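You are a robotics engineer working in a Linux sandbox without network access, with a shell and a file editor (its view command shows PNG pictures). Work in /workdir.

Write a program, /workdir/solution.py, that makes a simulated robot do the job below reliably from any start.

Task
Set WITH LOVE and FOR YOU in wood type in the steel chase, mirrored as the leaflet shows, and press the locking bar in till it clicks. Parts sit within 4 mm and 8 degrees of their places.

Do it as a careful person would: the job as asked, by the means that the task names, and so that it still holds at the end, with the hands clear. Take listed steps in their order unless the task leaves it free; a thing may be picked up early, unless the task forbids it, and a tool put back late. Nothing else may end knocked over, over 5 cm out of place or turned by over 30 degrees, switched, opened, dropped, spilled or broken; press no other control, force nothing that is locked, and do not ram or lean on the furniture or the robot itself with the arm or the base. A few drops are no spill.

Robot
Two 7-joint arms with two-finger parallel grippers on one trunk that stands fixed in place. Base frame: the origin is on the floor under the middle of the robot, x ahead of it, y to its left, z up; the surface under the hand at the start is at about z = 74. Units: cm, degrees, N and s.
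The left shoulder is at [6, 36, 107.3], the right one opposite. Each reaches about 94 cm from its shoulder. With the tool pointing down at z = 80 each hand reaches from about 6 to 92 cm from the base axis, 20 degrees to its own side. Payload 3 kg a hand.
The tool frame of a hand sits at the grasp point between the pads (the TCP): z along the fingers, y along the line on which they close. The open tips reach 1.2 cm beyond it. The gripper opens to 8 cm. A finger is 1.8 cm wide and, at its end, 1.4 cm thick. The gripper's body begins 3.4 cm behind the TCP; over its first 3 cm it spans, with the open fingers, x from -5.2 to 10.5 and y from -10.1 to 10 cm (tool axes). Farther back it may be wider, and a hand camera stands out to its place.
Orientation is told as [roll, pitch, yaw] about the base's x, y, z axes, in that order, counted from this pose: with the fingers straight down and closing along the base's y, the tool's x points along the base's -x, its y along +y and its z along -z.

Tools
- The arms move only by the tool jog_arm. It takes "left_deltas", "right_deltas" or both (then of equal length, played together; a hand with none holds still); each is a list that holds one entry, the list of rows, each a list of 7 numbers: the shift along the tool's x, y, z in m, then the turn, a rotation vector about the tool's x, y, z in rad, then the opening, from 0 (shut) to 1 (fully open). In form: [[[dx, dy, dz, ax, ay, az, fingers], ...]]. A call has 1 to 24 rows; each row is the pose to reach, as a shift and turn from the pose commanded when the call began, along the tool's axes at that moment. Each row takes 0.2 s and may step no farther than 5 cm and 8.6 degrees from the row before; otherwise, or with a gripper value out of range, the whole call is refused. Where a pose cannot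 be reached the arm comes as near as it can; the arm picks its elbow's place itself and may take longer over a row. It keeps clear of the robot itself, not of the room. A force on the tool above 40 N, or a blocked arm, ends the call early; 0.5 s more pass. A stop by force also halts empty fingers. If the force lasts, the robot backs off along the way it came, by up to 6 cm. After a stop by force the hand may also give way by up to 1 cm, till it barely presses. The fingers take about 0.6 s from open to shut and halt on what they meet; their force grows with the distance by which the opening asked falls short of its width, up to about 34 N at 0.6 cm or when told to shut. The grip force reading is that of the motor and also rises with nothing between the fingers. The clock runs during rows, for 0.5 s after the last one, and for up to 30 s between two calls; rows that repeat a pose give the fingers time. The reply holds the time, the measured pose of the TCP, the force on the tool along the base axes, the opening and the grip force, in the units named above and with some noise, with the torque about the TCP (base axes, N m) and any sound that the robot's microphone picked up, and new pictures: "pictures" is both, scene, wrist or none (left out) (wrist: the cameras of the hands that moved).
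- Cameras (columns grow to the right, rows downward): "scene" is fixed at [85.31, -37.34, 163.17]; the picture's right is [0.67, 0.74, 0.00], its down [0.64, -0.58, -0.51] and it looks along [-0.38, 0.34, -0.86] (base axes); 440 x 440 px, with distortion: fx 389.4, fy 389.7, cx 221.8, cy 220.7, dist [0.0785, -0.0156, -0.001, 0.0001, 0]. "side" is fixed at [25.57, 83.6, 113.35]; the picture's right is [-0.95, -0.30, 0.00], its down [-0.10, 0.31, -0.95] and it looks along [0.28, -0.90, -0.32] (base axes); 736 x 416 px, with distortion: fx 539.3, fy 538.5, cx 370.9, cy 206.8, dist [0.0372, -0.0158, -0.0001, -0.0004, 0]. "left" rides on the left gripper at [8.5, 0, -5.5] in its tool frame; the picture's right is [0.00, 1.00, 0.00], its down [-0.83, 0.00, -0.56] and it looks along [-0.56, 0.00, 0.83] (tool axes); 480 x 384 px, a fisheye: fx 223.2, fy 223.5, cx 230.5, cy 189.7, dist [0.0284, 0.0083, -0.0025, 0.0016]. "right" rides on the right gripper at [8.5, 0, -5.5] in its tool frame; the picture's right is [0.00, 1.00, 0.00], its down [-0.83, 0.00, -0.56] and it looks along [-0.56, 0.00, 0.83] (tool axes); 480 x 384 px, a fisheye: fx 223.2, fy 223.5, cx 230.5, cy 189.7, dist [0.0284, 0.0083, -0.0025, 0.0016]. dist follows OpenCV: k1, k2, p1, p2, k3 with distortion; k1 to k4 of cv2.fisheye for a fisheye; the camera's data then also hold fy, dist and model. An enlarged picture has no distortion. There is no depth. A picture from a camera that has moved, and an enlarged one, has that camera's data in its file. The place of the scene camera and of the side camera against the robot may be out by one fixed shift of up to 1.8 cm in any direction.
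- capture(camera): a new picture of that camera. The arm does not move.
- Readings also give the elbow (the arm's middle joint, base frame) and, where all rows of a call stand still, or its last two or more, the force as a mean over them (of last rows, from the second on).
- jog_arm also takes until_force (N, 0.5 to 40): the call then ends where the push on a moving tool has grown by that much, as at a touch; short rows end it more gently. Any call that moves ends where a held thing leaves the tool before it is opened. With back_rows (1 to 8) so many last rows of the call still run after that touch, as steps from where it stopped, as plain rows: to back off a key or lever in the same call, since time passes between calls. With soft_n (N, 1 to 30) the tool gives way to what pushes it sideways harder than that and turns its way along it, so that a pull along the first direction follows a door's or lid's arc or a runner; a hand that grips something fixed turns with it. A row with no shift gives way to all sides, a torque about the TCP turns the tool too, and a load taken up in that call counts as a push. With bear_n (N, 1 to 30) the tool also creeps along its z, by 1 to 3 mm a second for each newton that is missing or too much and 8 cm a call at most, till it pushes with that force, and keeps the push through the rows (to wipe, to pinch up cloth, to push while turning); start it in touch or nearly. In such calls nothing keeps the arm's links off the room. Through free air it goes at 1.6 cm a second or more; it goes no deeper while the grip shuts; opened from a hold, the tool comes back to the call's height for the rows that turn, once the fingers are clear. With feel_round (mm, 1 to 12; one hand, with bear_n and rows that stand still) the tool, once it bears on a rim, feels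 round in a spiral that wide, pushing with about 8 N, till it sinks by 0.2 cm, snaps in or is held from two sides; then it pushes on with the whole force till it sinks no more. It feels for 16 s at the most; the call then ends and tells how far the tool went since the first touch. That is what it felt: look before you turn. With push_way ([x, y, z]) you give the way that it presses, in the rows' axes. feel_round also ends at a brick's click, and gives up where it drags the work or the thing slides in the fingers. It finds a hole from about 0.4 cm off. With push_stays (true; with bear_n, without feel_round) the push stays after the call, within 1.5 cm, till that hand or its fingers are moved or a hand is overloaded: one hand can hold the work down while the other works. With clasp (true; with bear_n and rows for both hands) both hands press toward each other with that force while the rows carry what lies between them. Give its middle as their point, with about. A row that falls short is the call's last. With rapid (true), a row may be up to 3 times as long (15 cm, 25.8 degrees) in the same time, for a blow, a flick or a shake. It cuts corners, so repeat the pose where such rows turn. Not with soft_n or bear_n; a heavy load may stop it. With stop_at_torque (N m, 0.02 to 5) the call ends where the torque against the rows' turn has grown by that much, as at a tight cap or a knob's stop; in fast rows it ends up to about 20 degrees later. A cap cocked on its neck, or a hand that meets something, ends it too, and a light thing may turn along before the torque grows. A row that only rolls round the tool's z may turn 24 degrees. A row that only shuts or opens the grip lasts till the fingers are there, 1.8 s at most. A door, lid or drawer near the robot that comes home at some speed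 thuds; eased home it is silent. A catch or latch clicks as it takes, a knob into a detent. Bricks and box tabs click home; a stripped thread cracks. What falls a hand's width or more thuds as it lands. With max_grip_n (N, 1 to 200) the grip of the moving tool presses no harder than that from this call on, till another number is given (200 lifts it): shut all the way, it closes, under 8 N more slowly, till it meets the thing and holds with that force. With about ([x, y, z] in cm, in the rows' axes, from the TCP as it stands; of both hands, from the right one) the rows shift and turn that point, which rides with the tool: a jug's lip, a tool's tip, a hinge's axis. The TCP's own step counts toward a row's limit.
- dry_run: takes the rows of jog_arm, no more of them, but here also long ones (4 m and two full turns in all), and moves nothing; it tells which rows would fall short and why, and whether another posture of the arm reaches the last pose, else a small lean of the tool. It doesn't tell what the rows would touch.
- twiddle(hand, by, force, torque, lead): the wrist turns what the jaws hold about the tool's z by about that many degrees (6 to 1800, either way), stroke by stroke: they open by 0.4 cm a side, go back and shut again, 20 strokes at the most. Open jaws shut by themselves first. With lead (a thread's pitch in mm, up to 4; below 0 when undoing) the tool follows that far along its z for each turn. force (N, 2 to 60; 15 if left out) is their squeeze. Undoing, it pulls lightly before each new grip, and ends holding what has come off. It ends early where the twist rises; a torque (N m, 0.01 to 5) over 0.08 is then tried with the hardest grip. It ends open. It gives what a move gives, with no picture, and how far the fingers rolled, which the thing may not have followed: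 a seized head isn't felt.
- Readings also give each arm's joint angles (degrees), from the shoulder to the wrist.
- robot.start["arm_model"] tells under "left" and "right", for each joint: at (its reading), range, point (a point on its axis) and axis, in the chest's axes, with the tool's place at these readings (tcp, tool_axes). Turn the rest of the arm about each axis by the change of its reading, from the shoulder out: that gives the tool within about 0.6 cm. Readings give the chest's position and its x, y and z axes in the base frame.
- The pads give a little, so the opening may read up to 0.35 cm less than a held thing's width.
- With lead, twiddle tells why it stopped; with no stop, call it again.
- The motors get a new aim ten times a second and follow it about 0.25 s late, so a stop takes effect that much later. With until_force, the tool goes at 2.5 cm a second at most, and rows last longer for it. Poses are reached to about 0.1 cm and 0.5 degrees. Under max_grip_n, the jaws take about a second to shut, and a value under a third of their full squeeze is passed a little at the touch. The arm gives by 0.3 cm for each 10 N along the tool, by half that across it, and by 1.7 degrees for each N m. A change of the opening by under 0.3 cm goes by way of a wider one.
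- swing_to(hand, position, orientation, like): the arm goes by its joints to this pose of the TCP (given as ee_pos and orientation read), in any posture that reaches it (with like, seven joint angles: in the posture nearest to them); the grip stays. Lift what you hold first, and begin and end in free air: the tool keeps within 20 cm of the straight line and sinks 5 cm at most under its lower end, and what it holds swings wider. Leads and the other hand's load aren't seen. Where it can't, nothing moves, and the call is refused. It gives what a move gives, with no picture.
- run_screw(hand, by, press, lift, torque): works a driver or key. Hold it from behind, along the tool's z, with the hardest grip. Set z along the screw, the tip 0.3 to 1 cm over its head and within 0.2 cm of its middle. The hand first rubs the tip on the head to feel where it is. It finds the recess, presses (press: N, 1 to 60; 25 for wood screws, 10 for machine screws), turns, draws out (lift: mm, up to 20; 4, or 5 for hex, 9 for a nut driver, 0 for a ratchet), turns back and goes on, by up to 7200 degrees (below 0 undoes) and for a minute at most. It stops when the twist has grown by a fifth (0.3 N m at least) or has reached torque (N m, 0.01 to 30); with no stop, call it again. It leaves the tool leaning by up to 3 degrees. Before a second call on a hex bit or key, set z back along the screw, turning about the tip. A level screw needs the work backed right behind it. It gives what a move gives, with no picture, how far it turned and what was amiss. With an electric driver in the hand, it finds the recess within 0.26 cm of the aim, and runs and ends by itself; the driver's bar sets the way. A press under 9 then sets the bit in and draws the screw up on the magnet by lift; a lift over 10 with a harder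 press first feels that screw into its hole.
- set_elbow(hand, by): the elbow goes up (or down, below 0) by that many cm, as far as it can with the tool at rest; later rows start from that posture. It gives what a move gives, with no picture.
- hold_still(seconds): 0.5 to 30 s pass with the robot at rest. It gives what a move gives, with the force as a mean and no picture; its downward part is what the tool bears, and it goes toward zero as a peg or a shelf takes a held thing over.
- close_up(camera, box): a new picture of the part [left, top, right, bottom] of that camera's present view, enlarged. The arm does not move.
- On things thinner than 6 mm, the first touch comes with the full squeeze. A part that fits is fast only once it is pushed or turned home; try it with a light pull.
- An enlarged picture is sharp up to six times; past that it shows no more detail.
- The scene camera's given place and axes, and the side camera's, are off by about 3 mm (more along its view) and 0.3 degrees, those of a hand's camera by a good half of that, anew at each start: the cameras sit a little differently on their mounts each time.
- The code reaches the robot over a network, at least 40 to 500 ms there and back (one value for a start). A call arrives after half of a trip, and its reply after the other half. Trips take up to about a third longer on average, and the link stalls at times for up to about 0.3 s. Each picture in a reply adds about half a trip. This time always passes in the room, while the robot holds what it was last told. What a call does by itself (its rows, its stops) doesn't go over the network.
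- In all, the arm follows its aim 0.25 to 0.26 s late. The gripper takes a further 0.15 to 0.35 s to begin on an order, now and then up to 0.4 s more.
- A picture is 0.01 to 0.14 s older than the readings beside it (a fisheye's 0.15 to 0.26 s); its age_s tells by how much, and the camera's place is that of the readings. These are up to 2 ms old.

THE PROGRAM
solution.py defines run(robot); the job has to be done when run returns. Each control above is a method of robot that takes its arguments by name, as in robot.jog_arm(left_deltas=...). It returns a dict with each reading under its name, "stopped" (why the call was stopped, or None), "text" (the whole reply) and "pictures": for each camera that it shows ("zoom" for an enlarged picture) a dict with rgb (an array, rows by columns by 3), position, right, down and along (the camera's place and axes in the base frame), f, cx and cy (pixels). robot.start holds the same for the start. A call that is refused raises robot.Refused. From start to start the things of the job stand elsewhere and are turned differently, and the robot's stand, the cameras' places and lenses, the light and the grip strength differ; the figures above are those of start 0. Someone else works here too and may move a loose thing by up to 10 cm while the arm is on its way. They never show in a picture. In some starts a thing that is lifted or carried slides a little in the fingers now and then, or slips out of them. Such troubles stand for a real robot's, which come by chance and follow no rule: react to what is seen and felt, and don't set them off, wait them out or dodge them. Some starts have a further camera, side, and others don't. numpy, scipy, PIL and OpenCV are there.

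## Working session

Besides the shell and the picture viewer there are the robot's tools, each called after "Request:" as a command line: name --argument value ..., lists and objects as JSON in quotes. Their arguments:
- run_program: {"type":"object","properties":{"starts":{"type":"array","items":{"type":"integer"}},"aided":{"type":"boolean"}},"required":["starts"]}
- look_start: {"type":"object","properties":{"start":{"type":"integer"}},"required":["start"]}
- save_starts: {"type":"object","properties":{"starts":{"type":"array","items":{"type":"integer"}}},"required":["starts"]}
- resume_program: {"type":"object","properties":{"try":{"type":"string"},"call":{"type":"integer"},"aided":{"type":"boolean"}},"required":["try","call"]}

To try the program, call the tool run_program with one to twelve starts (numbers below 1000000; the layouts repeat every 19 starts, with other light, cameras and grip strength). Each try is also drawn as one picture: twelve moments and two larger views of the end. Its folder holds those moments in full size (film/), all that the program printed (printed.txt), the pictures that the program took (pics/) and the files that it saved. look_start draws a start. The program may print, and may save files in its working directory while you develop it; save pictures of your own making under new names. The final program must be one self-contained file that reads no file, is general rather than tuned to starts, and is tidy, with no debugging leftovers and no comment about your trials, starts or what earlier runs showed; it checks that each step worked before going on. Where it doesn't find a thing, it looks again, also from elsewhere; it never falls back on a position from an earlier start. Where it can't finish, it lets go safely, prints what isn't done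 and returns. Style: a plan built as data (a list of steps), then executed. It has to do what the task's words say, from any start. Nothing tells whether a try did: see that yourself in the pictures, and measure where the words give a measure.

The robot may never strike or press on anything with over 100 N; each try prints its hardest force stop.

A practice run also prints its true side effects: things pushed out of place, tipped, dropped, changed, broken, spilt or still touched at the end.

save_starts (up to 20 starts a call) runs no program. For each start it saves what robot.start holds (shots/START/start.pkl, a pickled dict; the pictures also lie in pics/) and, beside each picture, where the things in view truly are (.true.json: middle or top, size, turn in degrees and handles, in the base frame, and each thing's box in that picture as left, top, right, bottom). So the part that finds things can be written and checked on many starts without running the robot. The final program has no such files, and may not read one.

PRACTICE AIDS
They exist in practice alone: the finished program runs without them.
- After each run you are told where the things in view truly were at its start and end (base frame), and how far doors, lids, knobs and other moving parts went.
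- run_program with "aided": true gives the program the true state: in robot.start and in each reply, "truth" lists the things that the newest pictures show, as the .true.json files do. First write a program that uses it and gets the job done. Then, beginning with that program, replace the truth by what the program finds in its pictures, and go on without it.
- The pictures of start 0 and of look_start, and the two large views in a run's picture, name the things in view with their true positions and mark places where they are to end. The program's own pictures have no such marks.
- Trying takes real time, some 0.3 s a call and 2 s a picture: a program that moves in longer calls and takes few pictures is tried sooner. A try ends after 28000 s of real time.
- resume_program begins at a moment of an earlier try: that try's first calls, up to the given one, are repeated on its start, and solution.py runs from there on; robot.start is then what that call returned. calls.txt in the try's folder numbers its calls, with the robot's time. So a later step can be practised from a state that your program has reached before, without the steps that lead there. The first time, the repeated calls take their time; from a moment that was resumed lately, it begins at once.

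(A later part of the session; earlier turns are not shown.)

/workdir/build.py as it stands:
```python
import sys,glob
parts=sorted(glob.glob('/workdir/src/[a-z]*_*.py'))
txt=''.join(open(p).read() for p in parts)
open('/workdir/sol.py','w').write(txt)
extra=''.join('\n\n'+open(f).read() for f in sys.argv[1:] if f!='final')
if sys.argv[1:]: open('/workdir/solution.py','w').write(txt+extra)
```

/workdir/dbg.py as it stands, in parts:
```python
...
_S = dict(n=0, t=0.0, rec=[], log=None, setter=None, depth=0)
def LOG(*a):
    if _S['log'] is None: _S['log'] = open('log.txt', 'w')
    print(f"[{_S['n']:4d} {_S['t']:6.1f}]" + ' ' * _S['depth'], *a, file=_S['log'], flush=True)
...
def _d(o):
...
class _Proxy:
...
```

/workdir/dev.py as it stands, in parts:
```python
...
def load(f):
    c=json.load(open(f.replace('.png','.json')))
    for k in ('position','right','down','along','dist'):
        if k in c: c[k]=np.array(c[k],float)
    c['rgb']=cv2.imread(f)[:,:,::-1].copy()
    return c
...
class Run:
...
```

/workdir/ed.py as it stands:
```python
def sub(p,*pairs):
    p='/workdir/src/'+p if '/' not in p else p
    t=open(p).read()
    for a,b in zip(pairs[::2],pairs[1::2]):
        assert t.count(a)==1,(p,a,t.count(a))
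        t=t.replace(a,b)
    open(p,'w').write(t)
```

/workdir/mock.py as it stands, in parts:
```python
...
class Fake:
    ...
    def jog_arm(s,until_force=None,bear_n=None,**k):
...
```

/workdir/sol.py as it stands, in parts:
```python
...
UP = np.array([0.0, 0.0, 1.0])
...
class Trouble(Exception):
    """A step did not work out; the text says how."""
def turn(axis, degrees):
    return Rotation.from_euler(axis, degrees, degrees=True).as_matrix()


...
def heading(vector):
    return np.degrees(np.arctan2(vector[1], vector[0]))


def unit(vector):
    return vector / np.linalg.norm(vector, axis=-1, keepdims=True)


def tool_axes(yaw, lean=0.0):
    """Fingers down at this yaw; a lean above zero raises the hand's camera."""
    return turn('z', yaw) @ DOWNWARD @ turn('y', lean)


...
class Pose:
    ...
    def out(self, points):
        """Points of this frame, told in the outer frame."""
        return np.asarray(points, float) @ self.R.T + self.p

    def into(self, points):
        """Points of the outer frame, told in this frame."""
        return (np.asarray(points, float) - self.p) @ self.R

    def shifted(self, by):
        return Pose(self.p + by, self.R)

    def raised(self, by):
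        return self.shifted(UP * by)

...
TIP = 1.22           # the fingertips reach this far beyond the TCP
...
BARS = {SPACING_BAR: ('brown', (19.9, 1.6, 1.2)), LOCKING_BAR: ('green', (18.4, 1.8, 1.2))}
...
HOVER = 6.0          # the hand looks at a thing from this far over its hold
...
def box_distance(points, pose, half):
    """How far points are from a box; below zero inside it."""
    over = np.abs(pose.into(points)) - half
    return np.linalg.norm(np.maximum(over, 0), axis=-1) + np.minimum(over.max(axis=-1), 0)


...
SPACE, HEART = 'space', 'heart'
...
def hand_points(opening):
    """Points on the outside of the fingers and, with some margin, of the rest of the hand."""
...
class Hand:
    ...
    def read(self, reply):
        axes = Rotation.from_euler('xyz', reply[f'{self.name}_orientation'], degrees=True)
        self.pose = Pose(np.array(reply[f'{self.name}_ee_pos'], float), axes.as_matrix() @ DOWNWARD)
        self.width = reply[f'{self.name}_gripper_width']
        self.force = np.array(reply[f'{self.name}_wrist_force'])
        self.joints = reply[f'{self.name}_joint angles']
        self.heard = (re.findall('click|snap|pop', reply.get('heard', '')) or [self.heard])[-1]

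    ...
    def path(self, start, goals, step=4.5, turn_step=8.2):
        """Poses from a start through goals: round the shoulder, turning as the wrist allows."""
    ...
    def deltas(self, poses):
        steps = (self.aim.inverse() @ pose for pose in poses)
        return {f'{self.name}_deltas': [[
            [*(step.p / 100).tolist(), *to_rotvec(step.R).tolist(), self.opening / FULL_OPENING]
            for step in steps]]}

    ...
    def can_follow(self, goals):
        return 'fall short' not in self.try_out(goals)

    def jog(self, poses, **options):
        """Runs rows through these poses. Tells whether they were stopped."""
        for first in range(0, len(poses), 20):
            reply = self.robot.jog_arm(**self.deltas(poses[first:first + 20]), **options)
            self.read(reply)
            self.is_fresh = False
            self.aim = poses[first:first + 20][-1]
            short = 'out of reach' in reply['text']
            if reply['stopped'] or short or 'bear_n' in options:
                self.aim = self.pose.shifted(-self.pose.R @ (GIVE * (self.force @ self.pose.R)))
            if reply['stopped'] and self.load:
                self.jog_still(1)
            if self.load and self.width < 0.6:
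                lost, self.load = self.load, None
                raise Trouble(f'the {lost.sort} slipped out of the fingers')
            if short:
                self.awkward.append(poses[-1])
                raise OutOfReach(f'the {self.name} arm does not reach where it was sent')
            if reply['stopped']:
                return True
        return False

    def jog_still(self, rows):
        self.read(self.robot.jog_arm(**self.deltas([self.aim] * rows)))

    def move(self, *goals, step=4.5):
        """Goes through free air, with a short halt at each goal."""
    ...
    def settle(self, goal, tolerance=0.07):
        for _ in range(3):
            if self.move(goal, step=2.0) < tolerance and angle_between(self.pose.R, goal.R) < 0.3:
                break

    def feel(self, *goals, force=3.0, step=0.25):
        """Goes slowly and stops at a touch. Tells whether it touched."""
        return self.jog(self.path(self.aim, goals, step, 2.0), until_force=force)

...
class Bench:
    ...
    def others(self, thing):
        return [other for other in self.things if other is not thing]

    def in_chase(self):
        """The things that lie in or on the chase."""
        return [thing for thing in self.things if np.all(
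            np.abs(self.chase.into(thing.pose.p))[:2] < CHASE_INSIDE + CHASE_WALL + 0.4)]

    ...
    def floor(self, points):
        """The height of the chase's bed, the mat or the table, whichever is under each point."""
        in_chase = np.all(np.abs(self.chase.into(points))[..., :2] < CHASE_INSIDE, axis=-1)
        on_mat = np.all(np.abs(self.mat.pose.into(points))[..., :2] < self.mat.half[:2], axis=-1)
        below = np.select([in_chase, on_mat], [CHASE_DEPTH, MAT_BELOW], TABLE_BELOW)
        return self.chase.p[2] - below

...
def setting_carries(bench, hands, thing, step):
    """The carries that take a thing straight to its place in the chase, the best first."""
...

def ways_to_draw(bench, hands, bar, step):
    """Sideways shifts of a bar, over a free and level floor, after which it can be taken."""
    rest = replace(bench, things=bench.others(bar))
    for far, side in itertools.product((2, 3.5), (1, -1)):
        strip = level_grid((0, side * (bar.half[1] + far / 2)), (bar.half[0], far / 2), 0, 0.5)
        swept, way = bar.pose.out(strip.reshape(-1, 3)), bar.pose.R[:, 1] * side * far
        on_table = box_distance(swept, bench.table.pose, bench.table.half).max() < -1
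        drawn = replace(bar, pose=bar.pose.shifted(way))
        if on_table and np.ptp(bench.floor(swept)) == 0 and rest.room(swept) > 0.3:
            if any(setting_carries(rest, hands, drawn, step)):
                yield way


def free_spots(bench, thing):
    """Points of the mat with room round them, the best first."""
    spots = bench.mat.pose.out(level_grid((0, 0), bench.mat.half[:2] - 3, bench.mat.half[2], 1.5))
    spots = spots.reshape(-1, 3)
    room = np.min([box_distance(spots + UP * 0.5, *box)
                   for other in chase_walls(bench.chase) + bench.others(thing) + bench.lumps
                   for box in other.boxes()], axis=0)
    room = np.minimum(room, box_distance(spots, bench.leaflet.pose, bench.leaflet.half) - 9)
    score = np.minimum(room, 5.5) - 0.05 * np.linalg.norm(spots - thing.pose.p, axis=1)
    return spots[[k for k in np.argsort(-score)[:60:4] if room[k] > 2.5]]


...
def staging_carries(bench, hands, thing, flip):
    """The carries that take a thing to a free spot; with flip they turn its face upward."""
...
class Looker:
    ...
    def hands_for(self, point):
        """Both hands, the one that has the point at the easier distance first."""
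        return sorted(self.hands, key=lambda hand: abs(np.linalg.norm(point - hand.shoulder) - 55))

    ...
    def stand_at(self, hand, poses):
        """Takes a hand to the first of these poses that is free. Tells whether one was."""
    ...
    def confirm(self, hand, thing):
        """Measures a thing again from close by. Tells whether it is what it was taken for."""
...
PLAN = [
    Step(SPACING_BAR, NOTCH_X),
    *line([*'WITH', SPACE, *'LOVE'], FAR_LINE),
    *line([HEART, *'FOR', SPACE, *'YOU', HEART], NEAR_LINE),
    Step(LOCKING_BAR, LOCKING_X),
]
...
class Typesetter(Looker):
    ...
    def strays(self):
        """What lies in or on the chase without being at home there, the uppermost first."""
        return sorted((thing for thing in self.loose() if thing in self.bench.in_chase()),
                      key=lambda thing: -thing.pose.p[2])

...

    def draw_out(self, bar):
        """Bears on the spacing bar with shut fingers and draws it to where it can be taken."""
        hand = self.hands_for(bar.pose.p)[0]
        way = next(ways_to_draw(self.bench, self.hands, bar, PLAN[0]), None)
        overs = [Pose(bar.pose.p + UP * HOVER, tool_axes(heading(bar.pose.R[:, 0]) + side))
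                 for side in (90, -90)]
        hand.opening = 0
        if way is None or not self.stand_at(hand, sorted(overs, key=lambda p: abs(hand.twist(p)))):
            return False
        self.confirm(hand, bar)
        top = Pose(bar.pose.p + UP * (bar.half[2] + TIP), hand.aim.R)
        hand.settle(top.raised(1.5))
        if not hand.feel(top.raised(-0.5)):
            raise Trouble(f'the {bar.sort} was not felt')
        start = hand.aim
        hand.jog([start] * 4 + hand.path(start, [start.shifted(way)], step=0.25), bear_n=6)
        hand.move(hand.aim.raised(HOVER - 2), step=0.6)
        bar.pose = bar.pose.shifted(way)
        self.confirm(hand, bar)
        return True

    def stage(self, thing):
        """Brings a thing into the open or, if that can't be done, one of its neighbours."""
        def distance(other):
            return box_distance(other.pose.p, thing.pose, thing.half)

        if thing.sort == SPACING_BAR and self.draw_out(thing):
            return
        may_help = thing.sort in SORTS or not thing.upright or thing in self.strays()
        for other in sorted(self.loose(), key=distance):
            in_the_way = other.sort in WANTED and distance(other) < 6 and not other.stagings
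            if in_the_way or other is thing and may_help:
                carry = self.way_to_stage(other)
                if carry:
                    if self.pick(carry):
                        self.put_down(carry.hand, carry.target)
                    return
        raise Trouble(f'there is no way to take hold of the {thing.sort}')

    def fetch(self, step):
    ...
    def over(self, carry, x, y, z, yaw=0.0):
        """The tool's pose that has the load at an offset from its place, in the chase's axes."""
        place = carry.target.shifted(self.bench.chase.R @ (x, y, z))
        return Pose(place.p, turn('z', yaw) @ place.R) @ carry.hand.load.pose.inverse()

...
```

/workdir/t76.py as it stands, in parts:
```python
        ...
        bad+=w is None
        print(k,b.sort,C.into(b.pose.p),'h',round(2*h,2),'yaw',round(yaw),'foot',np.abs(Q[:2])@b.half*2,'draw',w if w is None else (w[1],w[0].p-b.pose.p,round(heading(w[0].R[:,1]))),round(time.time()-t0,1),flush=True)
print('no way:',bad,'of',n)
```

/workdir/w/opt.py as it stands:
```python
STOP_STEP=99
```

```bash
cd /workdir && cat > w/e.py <<'EOF'
from ed import sub
sub('h_hand.py', """            reply = self.robot.jog_arm(**self.deltas(poses[first:first + 20]), **options)
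            self.read(reply)
            self.is_fresh = False
            self.aim = poses[first:first + 20][-1]
""", """            rows = poses[first:first + 20]
            reply = self.robot.jog_arm(**self.deltas(rows), **options)
            self.read(reply)
            if not self.load and 'left the tool' in str(reply['stopped']):  # a slip, told late
                self.aim = self.pose
                reply = self.robot.jog_arm(**self.deltas(rows), **options)
                self.read(reply)
            self.aim, self.is_fresh = rows[-1], False
""")
s=open('src/j_ways.py').read()
a=s.index('def ways_to_draw'); b=s.index('def free_spots')
s=s[:a]+s[b:]
s+='''

def free_shifts(bench, thing, yaws):
    """Shifts of a thing at these headings that lead over a free and level floor."""
    body = thing.pose.out(list(itertools.product(
        *(np.linspace(-half, half, int(4 * half) + 2) for half in thing.half))))
    body[:, 2] = thing.pose.p[2]
    wanted = min(bench.room(body, thing) - 0.02, 0.3)
    for far, yaw in itertools.product((2, 3.5), yaws):
        way = turn('z', yaw)[:, 0] * far
        swept = np.vstack([body + way * share for share in np.linspace(0.2, 1, 5)])
        swept = swept[box_distance(swept, thing.pose, thing.half) > 0.1]
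        on_table = box_distance(swept, bench.table.pose, bench.table.half).max() < -1
        if on_table and np.ptp(bench.floor(swept)) == 0 and bench.room(swept, thing) > wanted:
            yield way


def bearing_poses(bench, thing, way):
    """Poses in which the shut fingers can bear on a thing to draw it this way, the best first."""
    top, rated = thing.pose.p + UP * (np.abs(thing.pose.R[2]) @ thing.half + TIP), []
    for ahead, yaw in itertools.product((0, 0.4, 0.8), (0, 180, 90, -90)):
        pose = Pose(top + unit(way) * ahead, tool_axes(heading(way) + yaw))
        room = min(bench.room(pose.out(hand_points(0)) + way * share, thing, most=0.4)
                   for share in (0, 0.5, 1))
        if room > 0.1:
            rated.append((ahead / 4 - room, pose))
    return [pose for _, pose in sorted(rated, key=lambda pair: pair[0])]


def ways_to_draw(bench, hands, thing, step):
    """Shifts after which a thing can be taken, each with the poses to draw it from."""
    rest, is_bar = replace(bench, things=bench.others(thing)), thing.sort in BARS
    yaws = heading(thing.pose.R[:, 1]) + np.array([0, 180]) if is_bar else range(0, 360, 20)
    for way in free_shifts(bench, thing, yaws):
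        drawn, poses = replace(thing, pose=thing.pose.shifted(way)), bearing_poses(bench, thing, way)
        if poses and any(setting_carries(rest, hands, drawn, step) if is_bar
                         else staging_carries(rest, hands, drawn, False)):
            yield way, poses
'''
open('src/j_ways.py','w').write(s)
s=open('src/l_set.py').read()
a=s.index('    def draw_out'); b=s.index('    def stage')
s=s[:a]+'''    def draw_out(self, thing):
        """Bears on a thing with shut fingers and draws it to where it can be taken."""
        hand, was = self.hands_for(thing.pose.p)[0], thing.pose
        hand.opening = 0
        for way, poses in ways_to_draw(self.bench, self.hands, thing, PLAN[0]):
            if self.stand_at(hand, [pose.raised(HOVER - 2) for pose in poses]):
                break
        else:
            return False
        self.confirm(hand, thing)
        top = hand.aim.shifted(thing.pose.p - was.p).raised(2 - HOVER)
        hand.settle(top.raised(1.5))
        if not hand.feel(top.raised(-0.5)):
            raise Trouble(f'the {thing.sort} was not felt')
        start = hand.aim
        hand.jog([start] * 4 + hand.path(start, [start.shifted(way)], step=0.25), bear_n=6)
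        hand.move(hand.aim.raised(HOVER - 2), step=0.6)
        thing.pose = thing.pose.shifted(way)
        self.confirm(hand, thing)
        return True

'''+s[b:]
open('src/l_set.py','w').write(s)
sub('l_set.py', """        raise Trouble(f'there is no way to take hold of the {thing.sort}')
""", """        if thing.sort in BARS or not self.draw_out(thing):
            raise Trouble(f'there is no way to take hold of the {thing.sort}')
""", '''"""Brings a thing into the open or, if that can't be done, one of its neighbours."""''',
'''"""Brings a thing into the open, or else one of its neighbours, or else draws it free."""''')
EOF
PYTHONPATH=. python3 w/e.py && python3 build.py && awk 'length>100' sol.py
python3 - <<'EOF'
s=open('t76.py').read()
a=s.index("        w=next("); b=s.index("        bad+=")
s=s[:a]+"        w=next(sol.ways_to_draw(B,hands,b,PLAN[0]),None)\n"+s[b:]
s=s.replace("(w[1],w[0].p-b.pose.p,round(heading(w[0].R[:,1])))","(w[0],len(w[1]),w[1][0].p-b.pose.p,round(heading(w[1][0].R[:,1])-90))")
open('t76.py','w').write(s)
EOF
cat > t77.py <<'EOF'
from dev import *
from sol import *
import time
np.set_printoptions(precision=2, suppress=True, linewidth=220)
R=Run('027_start304'); B=R.bench; C=B.chase
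class Rb: start=R.st
hands=[Hand(Rb,n) for n in ('left','right')]
b=[t for t in B.in_chase() if t.sort==SPACE][0]; print(C.into(b.pose.p), b.pose.R)
t0=time.time()
for way,poses in itertools.islice(ways_to_draw(B,hands,b,PLAN[0]),4): print(way,[(p.p-b.pose.p,round(heading(p.R[:,1])-90)) for p in poses[:4]],time.time()-t0)
EOF
export OMP_NUM_THREADS=1; python3 t77.py; grep -l "> draw_out" runs/*/log.txt | tail -5
```

```text
        drawn, poses = replace(thing, pose=thing.pose.shifted(way)), bearing_poses(bench, thing, way)
[ 1.03  7.41 -0.21] [[ 0.  0.  1.]
 [-0. -1.  0.]
 [ 1. -0. -0.]]
[ 0.35 -1.97  0.  ] [(array([0.  , 0.  , 1.92]), 10), (array([0.  , 0.  , 1.92]), -170), (array([0.  , 0.  , 1.92]), -80), (array([0.  , 0.  , 1.92]), -260)] 17.20000672340393
[ 1.   -1.73  0.  ] [(array([0.  , 0.  , 1.92]), -60), (array([0.  , 0.  , 1.92]), -240), (array([0.  , 0.  , 1.92]), 30), (array([0.  , 0.  , 1.92]), -150)] 17.2790265083313
[ 1.53 -1.29  0.  ] [(array([0.  , 0.  , 1.92]), -40), (array([0.  , 0.  , 1.92]), -220), (array([0.  , 0.  , 1.92]), 50), (array([0.  , 0.  , 1.92]), -130)] 17.36858820915222
[ 1.88 -0.68  0.  ] [(array([ 0.38, -0.14,  1.92]), -20), (array([ 0.38, -0.14,  1.92]), -200), (array([ 0.75, -0.27,  1.92]), -20), (array([ 0.75, -0.27,  1.92]), -200)] 29.18581247329712
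runs/016_start23/log.txt
runs/017_start16/log.txt
runs/019_start111/log.txt
runs/023_start206/log.txt
runs/023_start213/log.txt
```

```bash
cd /workdir && cat > w/e.py <<'EOF'
from ed import sub
sub('j_ways.py', """        drawn, poses = replace(thing, pose=thing.pose.shifted(way)), bearing_poses(bench, thing, way)
""", """        poses = bearing_poses(bench, thing, way)
        drawn = replace(thing, pose=thing.pose.shifted(way))
""")
EOF
PYTHONPATH=. python3 w/e.py
cat > res.py <<'EOF'
"""res.py RUN STATE STOP -> w/opt.py for resume_program"""
import sys,pickle,base64,zlib
run,state,stop=sys.argv[1:4]
z=lambda b: base64.b64encode(zlib.compress(b)).decode()
st,rec=pickle.load(open(f'runs/{run}/rec.pkl','rb'))
open('w/opt.py','w').write(f'''STOP_STEP={stop}
RESUME_STATE={z(open(f"runs/{run}/{state}","rb").read())!r}
_ORIG=_pk.loads(_zl.decompress(_b64.b64decode({z(pickle.dumps(st))!r})))
for _p in _ORIG['pictures'].values(): _p['rgb']=np.zeros((384,480,3),np.uint8)
def _pi2(s, r, _f=_Proxy.__init__): _f(s, r); s.now = r.start; s.start = _ORIG
_Proxy.__init__ = _pi2
def _ti2(self, robot, _f=Typesetter.__init__):
    _f(self, robot)
    for h in self.hands: h.read(robot.now); h.aim = h.pose; h.opening = min(8, h.width)
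Typesetter.__init__ = _ti2
''')
EOF
python3 res.py 027_start304 state_end.pkl 7 && python3 build.py dbg.py w/opt.py && python3 -c "import solution" && echo ok
```

```text
ok
```

Request:
resume_program --try "027_start304" --call 788

```text
start 304: the program ran to its end; ended at 1328 s after 149 calls; force stops 0; side effects: none; picture: runs/028_start304/film.png
truly, at the start (base frame, cm): spacing bar middle [52.9, 0.5, 75.5], turned -89.0 degrees; letter w block middle [58.0, 15.4, 76.1], turned -18.0 degrees; letter i block middle [75.6, 1.1, 74.6], turned 73.0 degrees; letter t block middle [63.9, -36.3, 75.2], turned 170.0 degrees; letter h block middle [43.9, 12.5, 75.6], turned 82.0 degrees; space block middle [64.5, -32.9, 74.7], turned -151.0 degrees; letter l block middle [45.6, -15.3, 76.1], turned 113.0 degrees; letter o block middle [51.9, 36.2, 75.2], turned -180.0 degrees; letter v block middle [53.3, -32.3, 75.2], turned 10.0 degrees; letter e block middle [41.8, -2.9, 75.2], turned -118.0 degrees; heart block middle [69.9, -21.0, 76.1], turned -51.0 degrees; letter f block middle [41.5, -10.6, 75.2], turned 56.0 degrees; letter o block middle [61.5, 26.7, 76.1], turned 82.0 degrees; letter r block middle [43.2, 24.6, 75.2], turned -40.0 degrees; space block middle [75.7, -1.7, 75.0], turned 177.0 degrees; letter y block middle [41.7, 7.0, 75.2], turned -62.0 degrees
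truly, at the end (base frame, cm): spacing bar middle [62.3, 0.6, 75.8], turned -90.0 degrees; letter w block middle [64.5, -7.2, 76.4], turned -90.0 degrees; letter i block middle [64.6, -5.0, 76.4], turned -90.0 degrees; letter t block middle [64.4, -3.3, 76.4], turned -90.0 degrees; letter h block middle [64.6, -1.2, 76.4], turned -90.0 degrees; space block middle [64.5, -32.9, 74.7], turned -151.0 degrees; letter l block middle [64.6, 2.5, 76.4], turned -90.0 degrees; letter o block middle [51.9, 36.2, 75.2], turned -180.0 degrees; letter v block middle [53.3, -32.3, 75.2], turned 10.0 degrees; letter e block middle [41.8, -2.9, 75.2], turned -118.0 degrees; heart block middle [69.9, -21.0, 76.1], turned -51.0 degrees; letter f block middle [41.5, -10.6, 75.2], turned 56.0 degrees; letter o block middle [61.5, 26.7, 76.1], turned 82.0 degrees; letter r block middle [43.2, 24.6, 75.2], turned -40.0 degrees; space block middle [64.6, 0.8, 76.2], turned -90.0 degrees; letter y block middle [41.7, 7.0, 75.2], turned -62.0 degrees
Trouble: the space is not where it was.
Trouble: dev stop.
Not in place: O, V, E, heart, F, O, R, space, Y, O, U, heart, locking bar.
```

```bash
cd /workdir && cut -c1-200 runs/028_start304/log.txt | grep -v "  jog" | head -70
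```

```text
[1147    0.0] ==== STEP 5 space [1.34 0.25]
[1147    0.0] > stage space@[64.28  7.94 75.9 ] tilt90 yaw-19.4 rivI(-1),I(-1)
[1147    0.0]  > draw_out space@[64.28  7.94 75.9 ] tilt90 yaw-19.4 rivI(-1),I(-1)
[1148    0.0]     dry left hand would fall short: row 5, 6 (row 5: joint 7 at its end (1 is at the shoulder); short by 0.4 cm and 117.0 degrees; another posture of the arm reaches the last pose)
[1154 1140.4]   > confirm left space@[64.28  7.94 75.9 ] tilt90 yaw-19.4 rivI(-1),I(-1)
[1155 1140.4]   ! confirm the space is not where it was
[1155 1140.4]  ! draw_out the space is not where it was
[1155 1140.4] ! stage the space is not where it was
[1155 1140.4] !! the space is not where it was
[1155 1140.4] > clear_hands
[1155 1140.4] > check_chase
[1190 1180.3]  chase fit 10 [63.25  0.48 76.1 ] -0.05 0.026
[1190 1180.3] chase [63.26  0.53 76.1 ] 0.0070175569096989935
[1190 1180.3] > inspect
[1199 1191.3] inspect sp 0.00,0.00 0; W -0.02,-0.02 -0; I -0.06,-0.01 -0; T -0.29,-0.03 -0; H 0.05,-0.17 -0 mf [0.03, 0.03, 0.03, 0.23, 0.34, 0.46, 0.03, 0.02, 0.23, 0.02, 0.31, 0.41, 0.39, 0.02, 0.02
[1199 1191.3] > look_into_place space
[1202 1193.3] = False [1.0, 1.0, 1.0, 1.0, 1.0, 1.0]
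[1202 1193.3] > survey
[1225 1221.0] mat [-3.95 -0.04 -1.65] [13.95 30.97  0.45] table [13.25 -0.12 -0.  ] [36.75 51.88 50.  ]
[1225 1221.0]      locking bar@[47.43  0.48 75.5 ] tilt0 yaw88.9
[1225 1221.0]      A@[ 62.78 -15.1   75.96] tilt0 yaw-87.3
[1225 1221.0]      O@[61.48 26.69 75.96] tilt0 yaw82.6
[1225 1221.0]      L@[ 45.55 -15.31  75.96] tilt0 yaw112.5
[1225 1221.0]      F@[ 41.47 -10.65  75.06] tilt0 yaw56.8
[1225 1221.0]      S@[ 62.87 -20.94  75.96] tilt0 yaw-84.1
[1225 1221.0]      E@[41.72 -2.9  75.06] tilt0 yaw-118.7
[1225 1221.0]      O@[51.88 36.25 75.06] tilt0 yaw179.4
[1225 1221.0]      V@[ 53.23 -32.28  75.06] tilt0 yaw10.0
[1225 1221.0]      O@[56.78 37.05 75.06] tilt0 yaw-154.3
[1225 1221.0]      heart@[ 69.82 -20.98  75.96] tilt0 yaw-50.6
[1225 1221.0]      R@[43.21 24.61 75.06] tilt0 yaw-39.5
[1225 1221.0]      heart@[66.81 38.13 75.06] tilt0 yaw43.1
[1225 1221.0]      space@[ 64.45 -32.88  74.7 ] tilt90 yaw92.3
[1225 1221.0]      Y@[41.68  7.04 75.06] tilt0 yaw-64.4
[1225 1221.0]      U@[76.69 12.22 75.09] tilt90 yaw18.9 rivV(1),H(1),O(1),V(1)
[1225 1221.0]      spacing bar@[62.23  0.56 75.8 ] tilt0 yaw89.9
[1225 1221.0]      W@[64.47 -7.32 76.26] tilt0 yaw-90.1
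[1225 1221.0]      I@[64.51 -5.07 76.26] tilt0 yaw-89.8
[1225 1221.0]      T@[64.34 -3.41 76.26] tilt0 yaw-89.8
[1225 1221.0]      H@[64.56 -1.3  76.26] tilt0 yaw-90.0
[1225 1221.0]      space@[64.56 18.69 75.9 ] tilt0 yaw91.0
[1225 1221.0] ==== STEP 5 space [1.34 0.25]
[1229 1231.6] > pick left space@[64.56 18.69 75.9 ] tilt0 yaw91.0 take [64.57 18.24 77.5 ] yaw-269.0 lean0.0 roll0.0 open4.1 leave [64.6   1.23 77.8 ] yaw-90.0 lean0.0 roll-0.0
[1230 1235.3]  > confirm left space@[64.56 18.69 75.9 ] tilt0 yaw91.0
[1231 1235.3]  = True space@[64.66 18.66 75.9 ] tilt0 yaw91.3 in chase [ 1.41 18.13 -0.2 ] mf 0.04
[1232 1235.3]    dry left hand would fall short: row 8, 9, 10 (row 8: joint 7 at its end (1 is at the shoulder); short by 1.6 cm and 145.0 degrees; another posture of the arm reaches the last pose)
[1233 1235.3]   dry left hand would fall short: row 7, 8, 9, 10 (row 7: joint 7 at its end (1 is at the shoulder); short by 3.3 cm and 133.0 degrees; another posture of the arm reaches the last pose)
[1236 1240.7] > pick left space@[64.66 18.66 75.9 ] tilt0 yaw91.3 take [64.65 19.11 77.5 ] yaw-88.7 lean0.0 roll-0.0 open4.1 leave [64.6   1.23 77.8 ] yaw-90.0 lean0.0 roll-0.0
[1237 1244.0]  > confirm left space@[64.66 18.66 75.9 ] tilt0 yaw91.3
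[1238 1244.0]  = True space@[64.51 18.75 75.9 ] tilt0 yaw91.7 in chase [ 1.26 18.22 -0.2 ] mf 0.06
[1249 1258.3] in hand: moved [-0.   -0.    0.01] [ 0.   -0.02 -0.  ] w 2.44 mf 0.07 0.067451205510907
[1256 1269.2] wiggle from -0.02 at [-0.03  0.51 -0.02]
[1256 1269.2] wiggle -> None [-0.03  0.51 -0.02]
[1262 1276.6] left space space@[64.54  0.78 76.2 ] tilt0 yaw90.1 [1.29 0.25 0.1 ] mf 0.00
[1262 1276.6] ==== STEP 6 L [1.34 1.93]
[1264 1281.0] > pick right L@[ 45.55 -15.31  75.96] tilt0 yaw112.5 take [ 45.62 -15.5   77.5 ] yaw-67.5 lean-0.0 roll0.0 open4.1 leave [64.6   2.66 77.8 ] yaw-270.0 lean-0.0 roll0.0
[1265 1284.3]  > confirm right L@[ 45.55 -15.31  75.96] tilt0 yaw112.5
[1266 1284.3]  = True L@[ 45.51 -15.3   75.96] tilt0 yaw113.1 in chase [-17.75 -15.82  -0.14] mf 0.04
[1281 1305.4] in hand: moved [-0.07  0.01 -0.  ] [ 0.    0.03 -0.  ] w 2.46 mf 0.06 0.06362439666520403
[1289 1316.3] wiggle from -0.02 at [ 0.01  0.5  -0.02]
[1289 1316.3] wiggle -> None [ 0.01  0.5  -0.02]
[1295 1323.6] left L L@[64.56  2.51 76.26] tilt0 yaw-89.9 [1.3  1.98 0.16] mf 0.05
[1295 1323.6] > clear_hands
[1295 1323.6] > clear_hands
[1296 1328.0] cpu 46.502580335
```

```bash
cd /workdir && cat > w/opt.py <<'EOF'
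STOP_STEP=7
_T={2:(0,11.5,1.3),5:(0,6.0,1.3)}
def _bring2(self, step, carry, _f=Typesetter.bring_over):
    _f(self, step, carry)
    at=_T.pop(_S['k'],None)
    if at:
        h=carry.hand; P=self.over(carry,at[0],at[1],3.0)
        for s in (1,-1):
            Q=Pose(P.p,self.bench.chase.R@turn('x',s*42)@self.bench.chase.R.T@P.R)
            if self.room(h,Q)>0.5 and self.room(h,Q.raised(at[2]-3))>0.1 and h.can_follow([P,Q]): break
        else: Q=P
        h.move(P,Q); h.feel(Q.raised(at[2]-3)); LOG('TEST DROP',at,_d(Q))
        h.opening=3.2; h.jog_still(1); h.jog_still(2); lost,h.load=h.load,None
        h.move(h.aim.raised(5)); _S['force']=True
        raise Trouble(f'the {lost.sort} was dropped for a test')
Typesetter.bring_over=_bring2
def _fetch(self, step, _f=Typesetter.fetch):
    if _S.pop('force',0) and self.strays(): LOG('FORCED', self.draw_out(self.strays()[0]))
    return _f(self, step)
Typesetter.fetch=_fetch
EOF
python3 build.py dbg.py w/opt.py && python3 -c "import solution" && echo ok
```

```text
ok
```

Request:
run_program --starts '[304,306,0,9]'

```text
start 304: the program ran to its end; ended at 2272 s after 1612 calls; force stops 0; side effects: type h on the floor; picture: runs/029_start304/film.png
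truly, at the start (base frame, cm): spacing bar middle [52.9, 0.5, 75.5], turned -89.0 degrees; letter w block middle [58.0, 15.4, 76.1], turned -18.0 degrees; letter i block middle [75.6, 1.1, 74.6], turned 73.0 degrees; letter t block middle [63.9, -36.3, 75.2], turned 170.0 degrees; letter h block middle [43.9, 12.5, 75.6], turned 82.0 degrees; space block middle [64.5, -32.9, 74.7], turned -151.0 degrees; letter l block middle [45.6, -15.3, 76.1], turned 113.0 degrees; letter o block middle [51.9, 36.2, 75.2], turned -180.0 degrees; letter v block middle [53.3, -32.3, 75.2], turned 10.0 degrees; letter e block middle [41.8, -2.9, 75.2], turned -118.0 degrees; heart block middle [69.9, -21.0, 76.1], turned -51.0 degrees; letter f block middle [41.5, -10.6, 75.2], turned 56.0 degrees; letter o block middle [61.5, 26.7, 76.1], turned 82.0 degrees; letter r block middle [43.2, 24.6, 75.2], turned -40.0 degrees; space block middle [75.7, -1.7, 75.0], turned 177.0 degrees; letter y block middle [41.7, 7.0, 75.2], turned -62.0 degrees
truly, at the end (base frame, cm): spacing bar middle [62.3, 0.6, 75.8], turned -90.0 degrees; letter w block middle [64.6, -7.1, 76.4], turned -90.0 degrees; letter i block middle [64.6, -4.9, 76.4], turned 90.0 degrees; letter t block middle [64.5, -3.2, 76.4], turned -90.0 degrees; letter h block middle [12.7, 31.5, 1.3], turned -168.0 degrees; space block middle [63.0, -27.4, 75.9], turned -60.0 degrees; letter l block middle [45.6, -15.3, 76.1], turned 113.0 degrees; letter o block middle [51.9, 36.2, 75.2], turned -180.0 degrees; letter v block middle [53.3, -32.3, 75.2], turned 10.0 degrees; letter e block middle [41.8, -2.9, 75.2], turned -118.0 degrees; heart block middle [69.9, -21.0, 76.1], turned -51.0 degrees; letter f block middle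 [41.5, -10.6, 75.2], turned 56.0 degrees; letter o block middle [61.5, 26.7, 76.1], turned 82.0 degrees; letter r block middle [43.2, 24.6, 75.2], turned -40.0 degrees; space block middle [61.8, 17.5, 75.9], turned -100.0 degrees; letter y block middle [41.7, 7.0, 75.2], turned -62.0 degrees
Trouble: the I is not where it was.
Trouble: the I was dropped for a test.
Trouble: the H slipped out of the fingers.
Trouble: no H was found.
Trouble: no H was found.
Trouble: no H was found.
Trouble: no H was found.
Trouble: no H was found.
Trouble: no H was found.
Not in place: H, space, L, O, V, E, heart, F, O, R, space, Y, O, U, heart, locking bar.

start 306: the program ran to its end; ended at 1073 s after 845 calls; force stops 0; side effects: none; picture: runs/029_start306/film.png
truly, at the start (base frame, cm): spacing bar middle [42.9, -4.5, 75.5], turned -89.0 degrees; letter w block middle [58.6, 23.7, 76.1], turned 118.0 degrees; letter i block middle [32.7, -3.0, 75.2], turned -9.0 degrees; letter t block middle [62.4, -32.8, 76.1], turned 137.0 degrees; letter h block middle [46.2, 27.6, 75.7], turned 43.0 degrees; space block middle [35.7, 10.2, 75.9], turned -6.0 degrees; letter l block middle [38.2, -3.8, 76.1], turned 135.0 degrees; letter o block middle [40.3, 28.9, 75.1], turned -22.0 degrees; letter v block middle [31.6, -23.6, 75.2], turned -22.0 degrees; letter e block middle [32.5, -10.4, 75.3], turned 101.0 degrees; heart block middle [36.6, -20.1, 76.1], turned -45.0 degrees; letter f block middle [33.8, -38.1, 75.2], turned 67.0 degrees; letter o block middle [43.1, -19.3, 76.1], turned -5.0 degrees; letter r block middle [56.5, 33.3, 75.2], turned 119.0 degrees; space block middle [56.0, -35.1, 75.9], turned -115.0 degrees; letter y block middle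 [49.0, 15.6, 76.1], turned 96.0 degrees
truly, at the end (base frame, cm): spacing bar middle [52.4, -4.6, 75.8], turned -90.0 degrees; letter w block middle [54.7, -12.2, 76.4], turned -90.0 degrees; letter i block middle [54.6, -9.9, 76.4], turned -90.0 degrees; letter t block middle [54.7, -8.3, 76.4], turned -90.0 degrees; letter h block middle [54.6, -6.2, 76.4], turned -90.0 degrees; space block middle [41.3, 3.4, 75.6], turned -1.0 degrees; letter l block middle [54.8, -2.6, 76.4], turned -91.0 degrees; letter o block middle [40.3, 28.9, 75.1], turned -22.0 degrees; letter v block middle [31.6, -23.6, 75.2], turned -22.0 degrees; letter e block middle [32.5, -10.4, 75.3], turned 101.0 degrees; heart block middle [36.6, -20.1, 76.1], turned -45.0 degrees; letter f block middle [33.8, -38.1, 75.2], turned 67.0 degrees; letter o block middle [43.1, -19.3, 76.1], turned -5.0 degrees; letter r block middle [56.5, 33.3, 75.2], turned 119.0 degrees; space block middle [54.6, -4.4, 76.2], turned -90.0 degrees; letter y block middle [49.0, 15.6, 76.1], turned 96.0 degrees
Trouble: the W slipped out of the fingers.
Trouble: the I was dropped for a test.
Trouble: the space was dropped for a test.
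Trouble: dev stop.
Not in place: O, V, E, heart, F, O, R, space, Y, O, U, heart, locking bar.

start 0: the program ran to its end; ended at 1550 s after 1083 calls; force stops 0; side effects: none; picture: runs/029_start0/film.png
truly, at the start (base frame, cm): spacing bar middle [52.9, 0.5, 75.5], turned -89.0 degrees; letter w block middle [58.0, 15.4, 76.1], turned -18.0 degrees; letter i block middle [75.6, 1.1, 74.6], turned 73.0 degrees; letter t block middle [63.9, -36.3, 75.2], turned 170.0 degrees; letter h block middle [43.9, 12.5, 75.6], turned 82.0 degrees; space block middle [64.5, -32.9, 74.7], turned -151.0 degrees; letter l block middle [45.6, -15.3, 76.1], turned 113.0 degrees; letter o block middle [51.9, 36.2, 75.2], turned -180.0 degrees; letter v block middle [53.3, -32.3, 75.2], turned 10.0 degrees; letter e block middle [41.8, -2.9, 75.2], turned -118.0 degrees; heart block middle [69.9, -21.0, 76.1], turned -51.0 degrees; letter f block middle [41.5, -10.6, 75.2], turned 56.0 degrees; letter o block middle [61.5, 26.7, 76.1], turned 82.0 degrees; letter r block middle [43.2, 24.6, 75.2], turned -40.0 degrees; space block middle [75.7, -1.7, 75.0], turned 177.0 degrees; letter y block middle [41.7, 7.0, 75.2], turned -62.0 degrees
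truly, at the end (base frame, cm): spacing bar middle [62.4, 0.5, 75.8], turned -90.0 degrees; letter w block middle [64.6, -7.2, 76.4], turned -90.0 degrees; letter i block middle [64.7, -5.0, 76.4], turned -90.0 degrees; letter t block middle [64.8, -3.3, 76.4], turned -90.0 degrees; letter h block middle [64.7, -1.2, 76.4], turned -90.0 degrees; space block middle [64.7, 0.9, 76.2], turned 90.0 degrees; letter l block middle [64.6, 2.5, 76.4], turned -90.0 degrees; letter o block middle [51.9, 36.2, 75.2], turned -180.0 degrees; letter v block middle [53.3, -32.3, 75.2], turned 10.0 degrees; letter e block middle [41.8, -2.9, 75.2], turned -118.0 degrees; heart block middle [69.9, -21.0, 76.1], turned -51.0 degrees; letter f block middle [41.5, -10.6, 75.2], turned 56.0 degrees; letter o block middle [61.5, 26.7, 76.1], turned 82.0 degrees; letter r block middle [43.2, 24.6, 75.2], turned -40.0 degrees; space block middle [62.0, 17.6, 75.6], turned -1.0 degrees; letter y block middle [41.7, 7.0, 75.2], turned -62.0 degrees
Trouble: the left arm does not reach where it was sent.
Trouble: the I was dropped for a test.
Trouble: the space was dropped for a test.
Trouble: the space slipped out of the fingers.
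Trouble: dev stop.
Not in place: O, V, E, heart, F, O, R, space, Y, O, U, heart, locking bar.

start 9: the program ran to its end; ended at 1457 s after 966 calls; force stops 0; side effects: none; picture: runs/029_start9/film.png
truly, at the start (base frame, cm): spacing bar middle [42.9, 0.5, 75.5], turned -89.0 degrees; letter w block middle [64.9, -15.0, 75.6], turned 18.0 degrees; letter i block middle [31.7, 11.9, 75.2], turned 79.0 degrees; letter t block middle [32.2, -21.8, 75.3], turned 93.0 degrees; letter h block middle [43.2, 26.1, 76.1], turned -137.0 degrees; space block middle [53.7, -26.5, 75.9], turned 121.0 degrees; letter l block middle [33.1, -27.4, 74.9], turned -110.0 degrees; letter o block middle [49.4, 33.7, 75.1], turned -122.0 degrees; letter v block middle [59.6, -36.1, 75.2], turned 17.0 degrees; letter e block middle [62.3, -3.7, 76.1], turned 174.0 degrees; heart block middle [66.6, -28.6, 75.2], turned 26.0 degrees; letter f block middle [44.5, -16.5, 76.1], turned 167.0 degrees; letter o block middle [65.4, 24.1, 75.2], turned -23.0 degrees; letter r block middle [36.4, 20.2, 76.1], turned -170.0 degrees; space block middle [45.4, -21.1, 75.9], turned -81.0 degrees; letter y block middle [55.0, 16.0, 76.1], turned 118.0 degrees
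truly, at the end (base frame, cm): spacing bar middle [52.5, 0.5, 75.8], turned -91.0 degrees; letter w block middle [54.8, -7.2, 76.4], turned -91.0 degrees; letter i block middle [54.8, -4.9, 76.4], turned 89.0 degrees; letter t block middle [54.9, -3.3, 76.4], turned -91.0 degrees; letter h block middle [54.8, -1.1, 76.4], turned -90.0 degrees; space block middle [47.3, 17.6, 75.6], turned -1.0 degrees; letter l block middle [54.9, 2.6, 76.4], turned -91.0 degrees; letter o block middle [49.4, 33.7, 75.1], turned -122.0 degrees; letter v block middle [59.6, -36.1, 75.2], turned 17.0 degrees; letter e block middle [62.3, -3.7, 76.1], turned 174.0 degrees; heart block middle [66.6, -28.6, 75.2], turned 26.0 degrees; letter f block middle [44.5, -16.5, 76.1], turned 167.0 degrees; letter o block middle [65.4, 24.1, 75.2], turned -23.0 degrees; letter r block middle [36.4, 20.2, 76.1], turned -170.0 degrees; space block middle [54.9, 0.7, 76.2], turned -90.0 degrees; letter y block middle [55.0, 16.0, 76.1], turned 118.0 degrees
Trouble: the I was dropped for a test.
Trouble: the space was dropped for a test.
Trouble: the fingers did not get hold of the space.
Trouble: dev stop.
Not in place: O, V, E, heart, F, O, R, space, Y, O, U, heart, locking bar.
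```

```bash
cd /workdir; for s in 304 306 0 9; do echo "== $s"; grep -n -A7 "TEST DROP\|> draw_out" runs/029_start$s/log.txt | grep "TEST\|draw_out\|FORCED\|confirm\|= " | cut -c1-170; grep "FORCED" runs/029_start$s/log.txt; done; grep -n "slipped" runs/029_start304/log.txt
```

```text
== 304
130:[ 450  634.3] TEST DROP (0, 11.5, 1.3) [64.63  6.95 80.76] yaw89.8 lean0.1 roll-0.0
147:[ 532  737.3] > draw_out I@[64.62  4.77 75.84] tilt90 yaw87.9
149-[ 539  755.7]  > confirm left I@[64.62  4.77 75.84] tilt90 yaw87.9
150-[ 540  755.7]  = True I@[64.64  4.76 75.84] tilt90 yaw81.8 in chase [ 1.35  4.29 -0.26] mf 0.06
153-[ 544  765.5]  > confirm left I@[66.17  6.04 75.84] tilt90 yaw81.8
154-[ 545  765.5]  = True I@[66.08  5.91 75.84] tilt90 yaw87.4 in chase [ 2.79  5.45 -0.26] mf 0.05
[ 545  765.5] FORCED True
== 306
113:[ 357  443.8] TEST DROP (0, 11.5, 1.3) [54.65  1.94 80.74] yaw89.9 lean41.9 roll0.0
130:[ 438  535.4] > draw_out I@[54.61  1.54 75.85] tilt90 yaw85.3
131-[ 440  567.4]  > confirm left I@[54.61  1.54 75.85] tilt90 yaw85.3
132-[ 441  567.4]  = True I@[54.59  1.5  75.85] tilt90 yaw95.9 in chase [ 1.28  6.02 -0.26] mf 0.04
135-[ 446  577.5]  > confirm left I@[54.94 -0.47 75.85] tilt90 yaw95.9
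136-[ 447  577.5]  = True I@[55.1  -0.37 75.85] tilt90 yaw94.1 in chase [ 1.79  4.15 -0.26] mf 0.04
137-[ 447  577.5] FORCED True
224:[ 653  842.3] TEST DROP (0, 6.0, 1.3) [54.65  2.24 80.77] yaw-90.1 lean42.0 roll-0.0
243:[ 740  934.9] > draw_out space@[54.63  2.32 75.9 ] tilt90 yaw-52.4
244-[ 742  937.7]  > confirm left space@[54.63  2.32 75.9 ] tilt90 yaw-52.4
245-[ 743  937.7]  = True space@[54.63  2.28 75.9 ] tilt90 yaw-85.3 in chase [ 1.32  6.79 -0.21] mf 0.05
248-[ 749  948.9]  > confirm left space@[54.98  0.31 75.9 ] tilt90 yaw-85.3
249-[ 750  948.9]  = True space@[54.95  0.41 75.9 ] tilt90 yaw-84.4 in chase [ 1.64  4.93 -0.21] mf 0.06
250-[ 750  948.9] FORCED True
[ 447  577.5] FORCED True
[ 750  948.9] FORCED True
== 0
143:[ 513  737.5] TEST DROP (0, 11.5, 1.3) [64.66  7.01 80.72] yaw89.9 lean0.1 roll-0.0
159:[ 594  839.4] > draw_out I@[64.53  6.48 76.27] tilt0 yaw90.2
161-[ 601  857.9]  > confirm left I@[64.53  6.48 76.27] tilt0 yaw90.2
162-[ 602  857.9]  = True I@[64.49  6.47 76.27] tilt0 yaw90.5 in chase [1.18 5.95 0.16] mf 0.05
165-[ 607  868.3]  > confirm left I@[66.37  7.16 76.27] tilt0 yaw90.5
166-[ 608  868.3]  = True I@[66.33  7.09 76.27] tilt0 yaw90.3 in chase [3.01 6.57 0.16] mf 0.07
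233:[ 790 1130.2] TEST DROP (0, 6.0, 1.3) [64.65  7.23 80.79] yaw-90.1 lean42.0 roll-0.0
252:[ 879 1244.1] > draw_out space@[64.63  7.07 75.9 ] tilt90 yaw-42.8
254-[ 886 1279.5]  > confirm left space@[64.63  7.07 75.9 ] tilt90 yaw-42.8
255-[ 887 1279.5]  = True space@[64.59  7.03 75.91] tilt90 yaw-51.4 in chase [ 1.28  6.51 -0.21] mf 0.04
258-[ 893 1291.2]  > confirm left space@[64.94  5.06 75.91] tilt90 yaw-51.4
259-[ 894 1291.2]  = True space@[64.93  5.08 75.9 ] tilt90 yaw-86.0 in chase [ 1.62  4.55 -0.21] mf 0.04
[ 608  868.3] FORCED True
[ 894 1291.2] FORCED True
== 9
91:[ 316  454.0] TEST DROP (0, 11.5, 1.3) [54.68  7.14 80.86] yaw-89.9 lean42.0 roll-0.0
110:[ 401  565.2] > draw_out I@[54.76  7.17 75.86] tilt90 yaw67.4
112-[ 408  584.3]  > confirm left I@[54.76  7.17 75.86] tilt90 yaw67.4
113-[ 409  584.3]  = True I@[54.74  7.15 75.86] tilt90 yaw-88.8 in chase [ 1.41  6.59 -0.26] mf 0.03
116-[ 413  594.5]  > confirm left I@[55.09  5.18 75.86] tilt90 yaw-88.8
117-[ 414  594.5]  = True I@[55.27  5.21 75.86] tilt90 yaw-86.1 in chase [ 1.93  4.65 -0.26] mf 0.04
193:[ 631  917.3] TEST DROP (0, 6.0, 1.3) [54.68  7.08 80.88] yaw-269.9 lean42.0 roll-0.0
212:[ 718 1034.0] > draw_out space@[54.63  6.32 75.91] tilt90 yaw151.8
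214-[ 725 1069.2]  > confirm left space@[54.63  6.32 75.91] tilt90 yaw151.8
215-[ 726 1069.2]  = True space@[54.59  6.32 75.91] tilt90 yaw-85.8 in chase [ 1.26  5.76 -0.21] mf 0.04
218-[ 732 1081.5]  > confirm left space@[56.12  7.6  75.91] tilt90 yaw-85.8
219-[ 733 1081.5]  = True space@[56.13  7.51 75.91] tilt90 yaw-81.2 in chase [ 2.8   6.95 -0.21] mf 0.04
245:[ 821 1207.0]  > draw_out space@[56.6   8.14 75.92] tilt90 yaw-77.4
246-[ 825 1237.1]   > confirm left space@[56.6   8.14 75.92] tilt90 yaw-77.4
247-[ 826 1237.1]   = True space@[56.6   8.1  75.92] tilt90 yaw-62.8 in chase [ 2.99  7.54 -0.2 ] mf 0.06
250-[ 832 1249.6]   > confirm left space@[55.07  6.81 75.92] tilt90 yaw-62.8
251-[ 833 1249.6]   = True space@[55.07  6.91 75.91] tilt90 yaw97.5 in chase [ 1.47  6.34 -0.21] mf 0.04
[ 414  594.5] FORCED True
[ 733 1081.5] FORCED True
221:[ 733 1044.4]  ! put_down the H slipped out of the fingers
222:[ 733 1044.4] ! stage the H slipped out of the fingers
223:[ 733 1044.4] !! the H slipped out of the fingers
```

```bash
cd /workdir && n=$(grep -n "slipped" runs/029_start304/log.txt | head -1 | cut -d: -f1); sed -n "$((n-22)),$((n+3))p" runs/029_start304/log.txt | cut -c1-230; grep -m1 "mat \[" runs/029_start304/log.txt
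```

```text
[ 671  956.4]     jog {'until_force': 2.5} [ 58.76 -27.48  76.47] [ -0.1  -0.1 160.1] F [-0.6  0.1 -0.2] w 1.94 stopped in row 12 (right hand): the force on the tool changed by as much as was asked; the
[ 676  962.9]   > study T@[ 58.69 -27.42  75.94] tilt0 yaw-109.9
[ 688  975.4]   = [T@[ 58.61 -27.42  75.96] tilt0 yaw-109.5] mf 0.05
[ 689  975.4] > pick right T@[ 58.61 -27.42  75.96] tilt0 yaw-109.5 take [ 58.67 -27.27  77.5 ] yaw70.5 lean-0.0 roll0.0 open4.1 leave [64.6  -3.08 77.8 ] yaw89.8 lean-0.0 roll-0.0
[ 690  981.7]  > confirm right T@[ 58.61 -27.42  75.96] tilt0 yaw-109.5
[ 691  981.7]  = True T@[ 58.57 -27.41  75.96] tilt0 yaw-110.2 in chase [ -4.62 -27.89  -0.14] mf 0.04
[ 695  987.3]    jog {'until_force': 3.0} [ 58.63 -27.26  77.46] [-0.1  0.1 69.9] F [-1.1 -0.4 -0.3] w 4.11 
[ 702  996.9] in hand: moved [-0.11  0.01 -0.  ] [ 0. -0.  0.] w 2.47 mf 0.11 0.1079492003762935
[ 707 1003.6]   jog {'until_force': 3.0} [64.63 -2.69 78.88] [-0.4  0.1 89.9] F [-0.2  0.3  0. ] w 2.47 
[ 708 1004.5]   jog {'until_force': 8} [64.63 -2.7  78.9 ] [-0.3  0.1 89.9] F [-0.3  0.1 -0.5] w 2.47 
[ 709 1007.2]   jog {'until_force': 3.0} [64.68 -2.73 77.76] [-0.3  0.1 89.9] F [ 0.2 -0.5  0.4] w 2.42 stopped in row 10 (right hand): the force on the tool changed by as much as was asked; the
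[ 710 1008.1] wiggle from -0.03 at [ 0.08  0.44 -0.03]
[ 710 1008.1] wiggle -> None [ 0.08  0.44 -0.03]
[ 711 1009.8]   jog {'until_force': 8} [64.58 -3.1  77.79] [ 0.1 -0.1 89.9] F [-0.5 -0.6  0.6] w 2.42 
[ 716 1015.6] left T T@[64.45 -3.22 76.26] tilt0 yaw-90.4 [ 1.19 -3.69  0.16] mf 0.04
[ 716 1015.6] ==== STEP 4 H [ 1.34 -1.58]
[ 716 1015.6] > stage H@[43.99 12.45 75.5 ] tilt28 yaw81.4
[ 719 1021.1]  > pick left H@[43.99 12.45 75.5 ] tilt28 yaw81.4 take [43.99 12.45 76.3 ] yaw-8.6 lean0.0 roll0.4 open3.8 leave [47.98 16.05 76.67] yaw-180.0 lean27.6 roll0.0
[ 720 1024.5]   > confirm left H@[43.99 12.45 75.5 ] tilt28 yaw81.4
[ 721 1024.5]   = True H@[43.96 12.46 75.52] tilt28 yaw81.9 in chase [-19.35  11.94  -0.58] mf 0.06
[ 725 1030.1]     jog {'until_force': 3.0} [44.14 12.36 76.27] [ 0.5 -0.3 -8.1] F [-1.7  0.4  1. ] w 3.76 
[ 730 1037.0]  > put_down left [48.35 16.05 75.96] yaw-90.0 lean0.0 roll0.0
[ 733 1044.4]  ! put_down the H slipped out of the fingers
[ 733 1044.4] ! stage the H slipped out of the fingers
[ 733 1044.4] !! the H slipped out of the fingers
[ 733 1044.4] > clear_hands
[ 149  199.3] mat [-3.94  0.   -1.65] [14.02 30.96  0.45] table [13.25  0.   -0.  ] [36.75 51.75 50.  ]
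```

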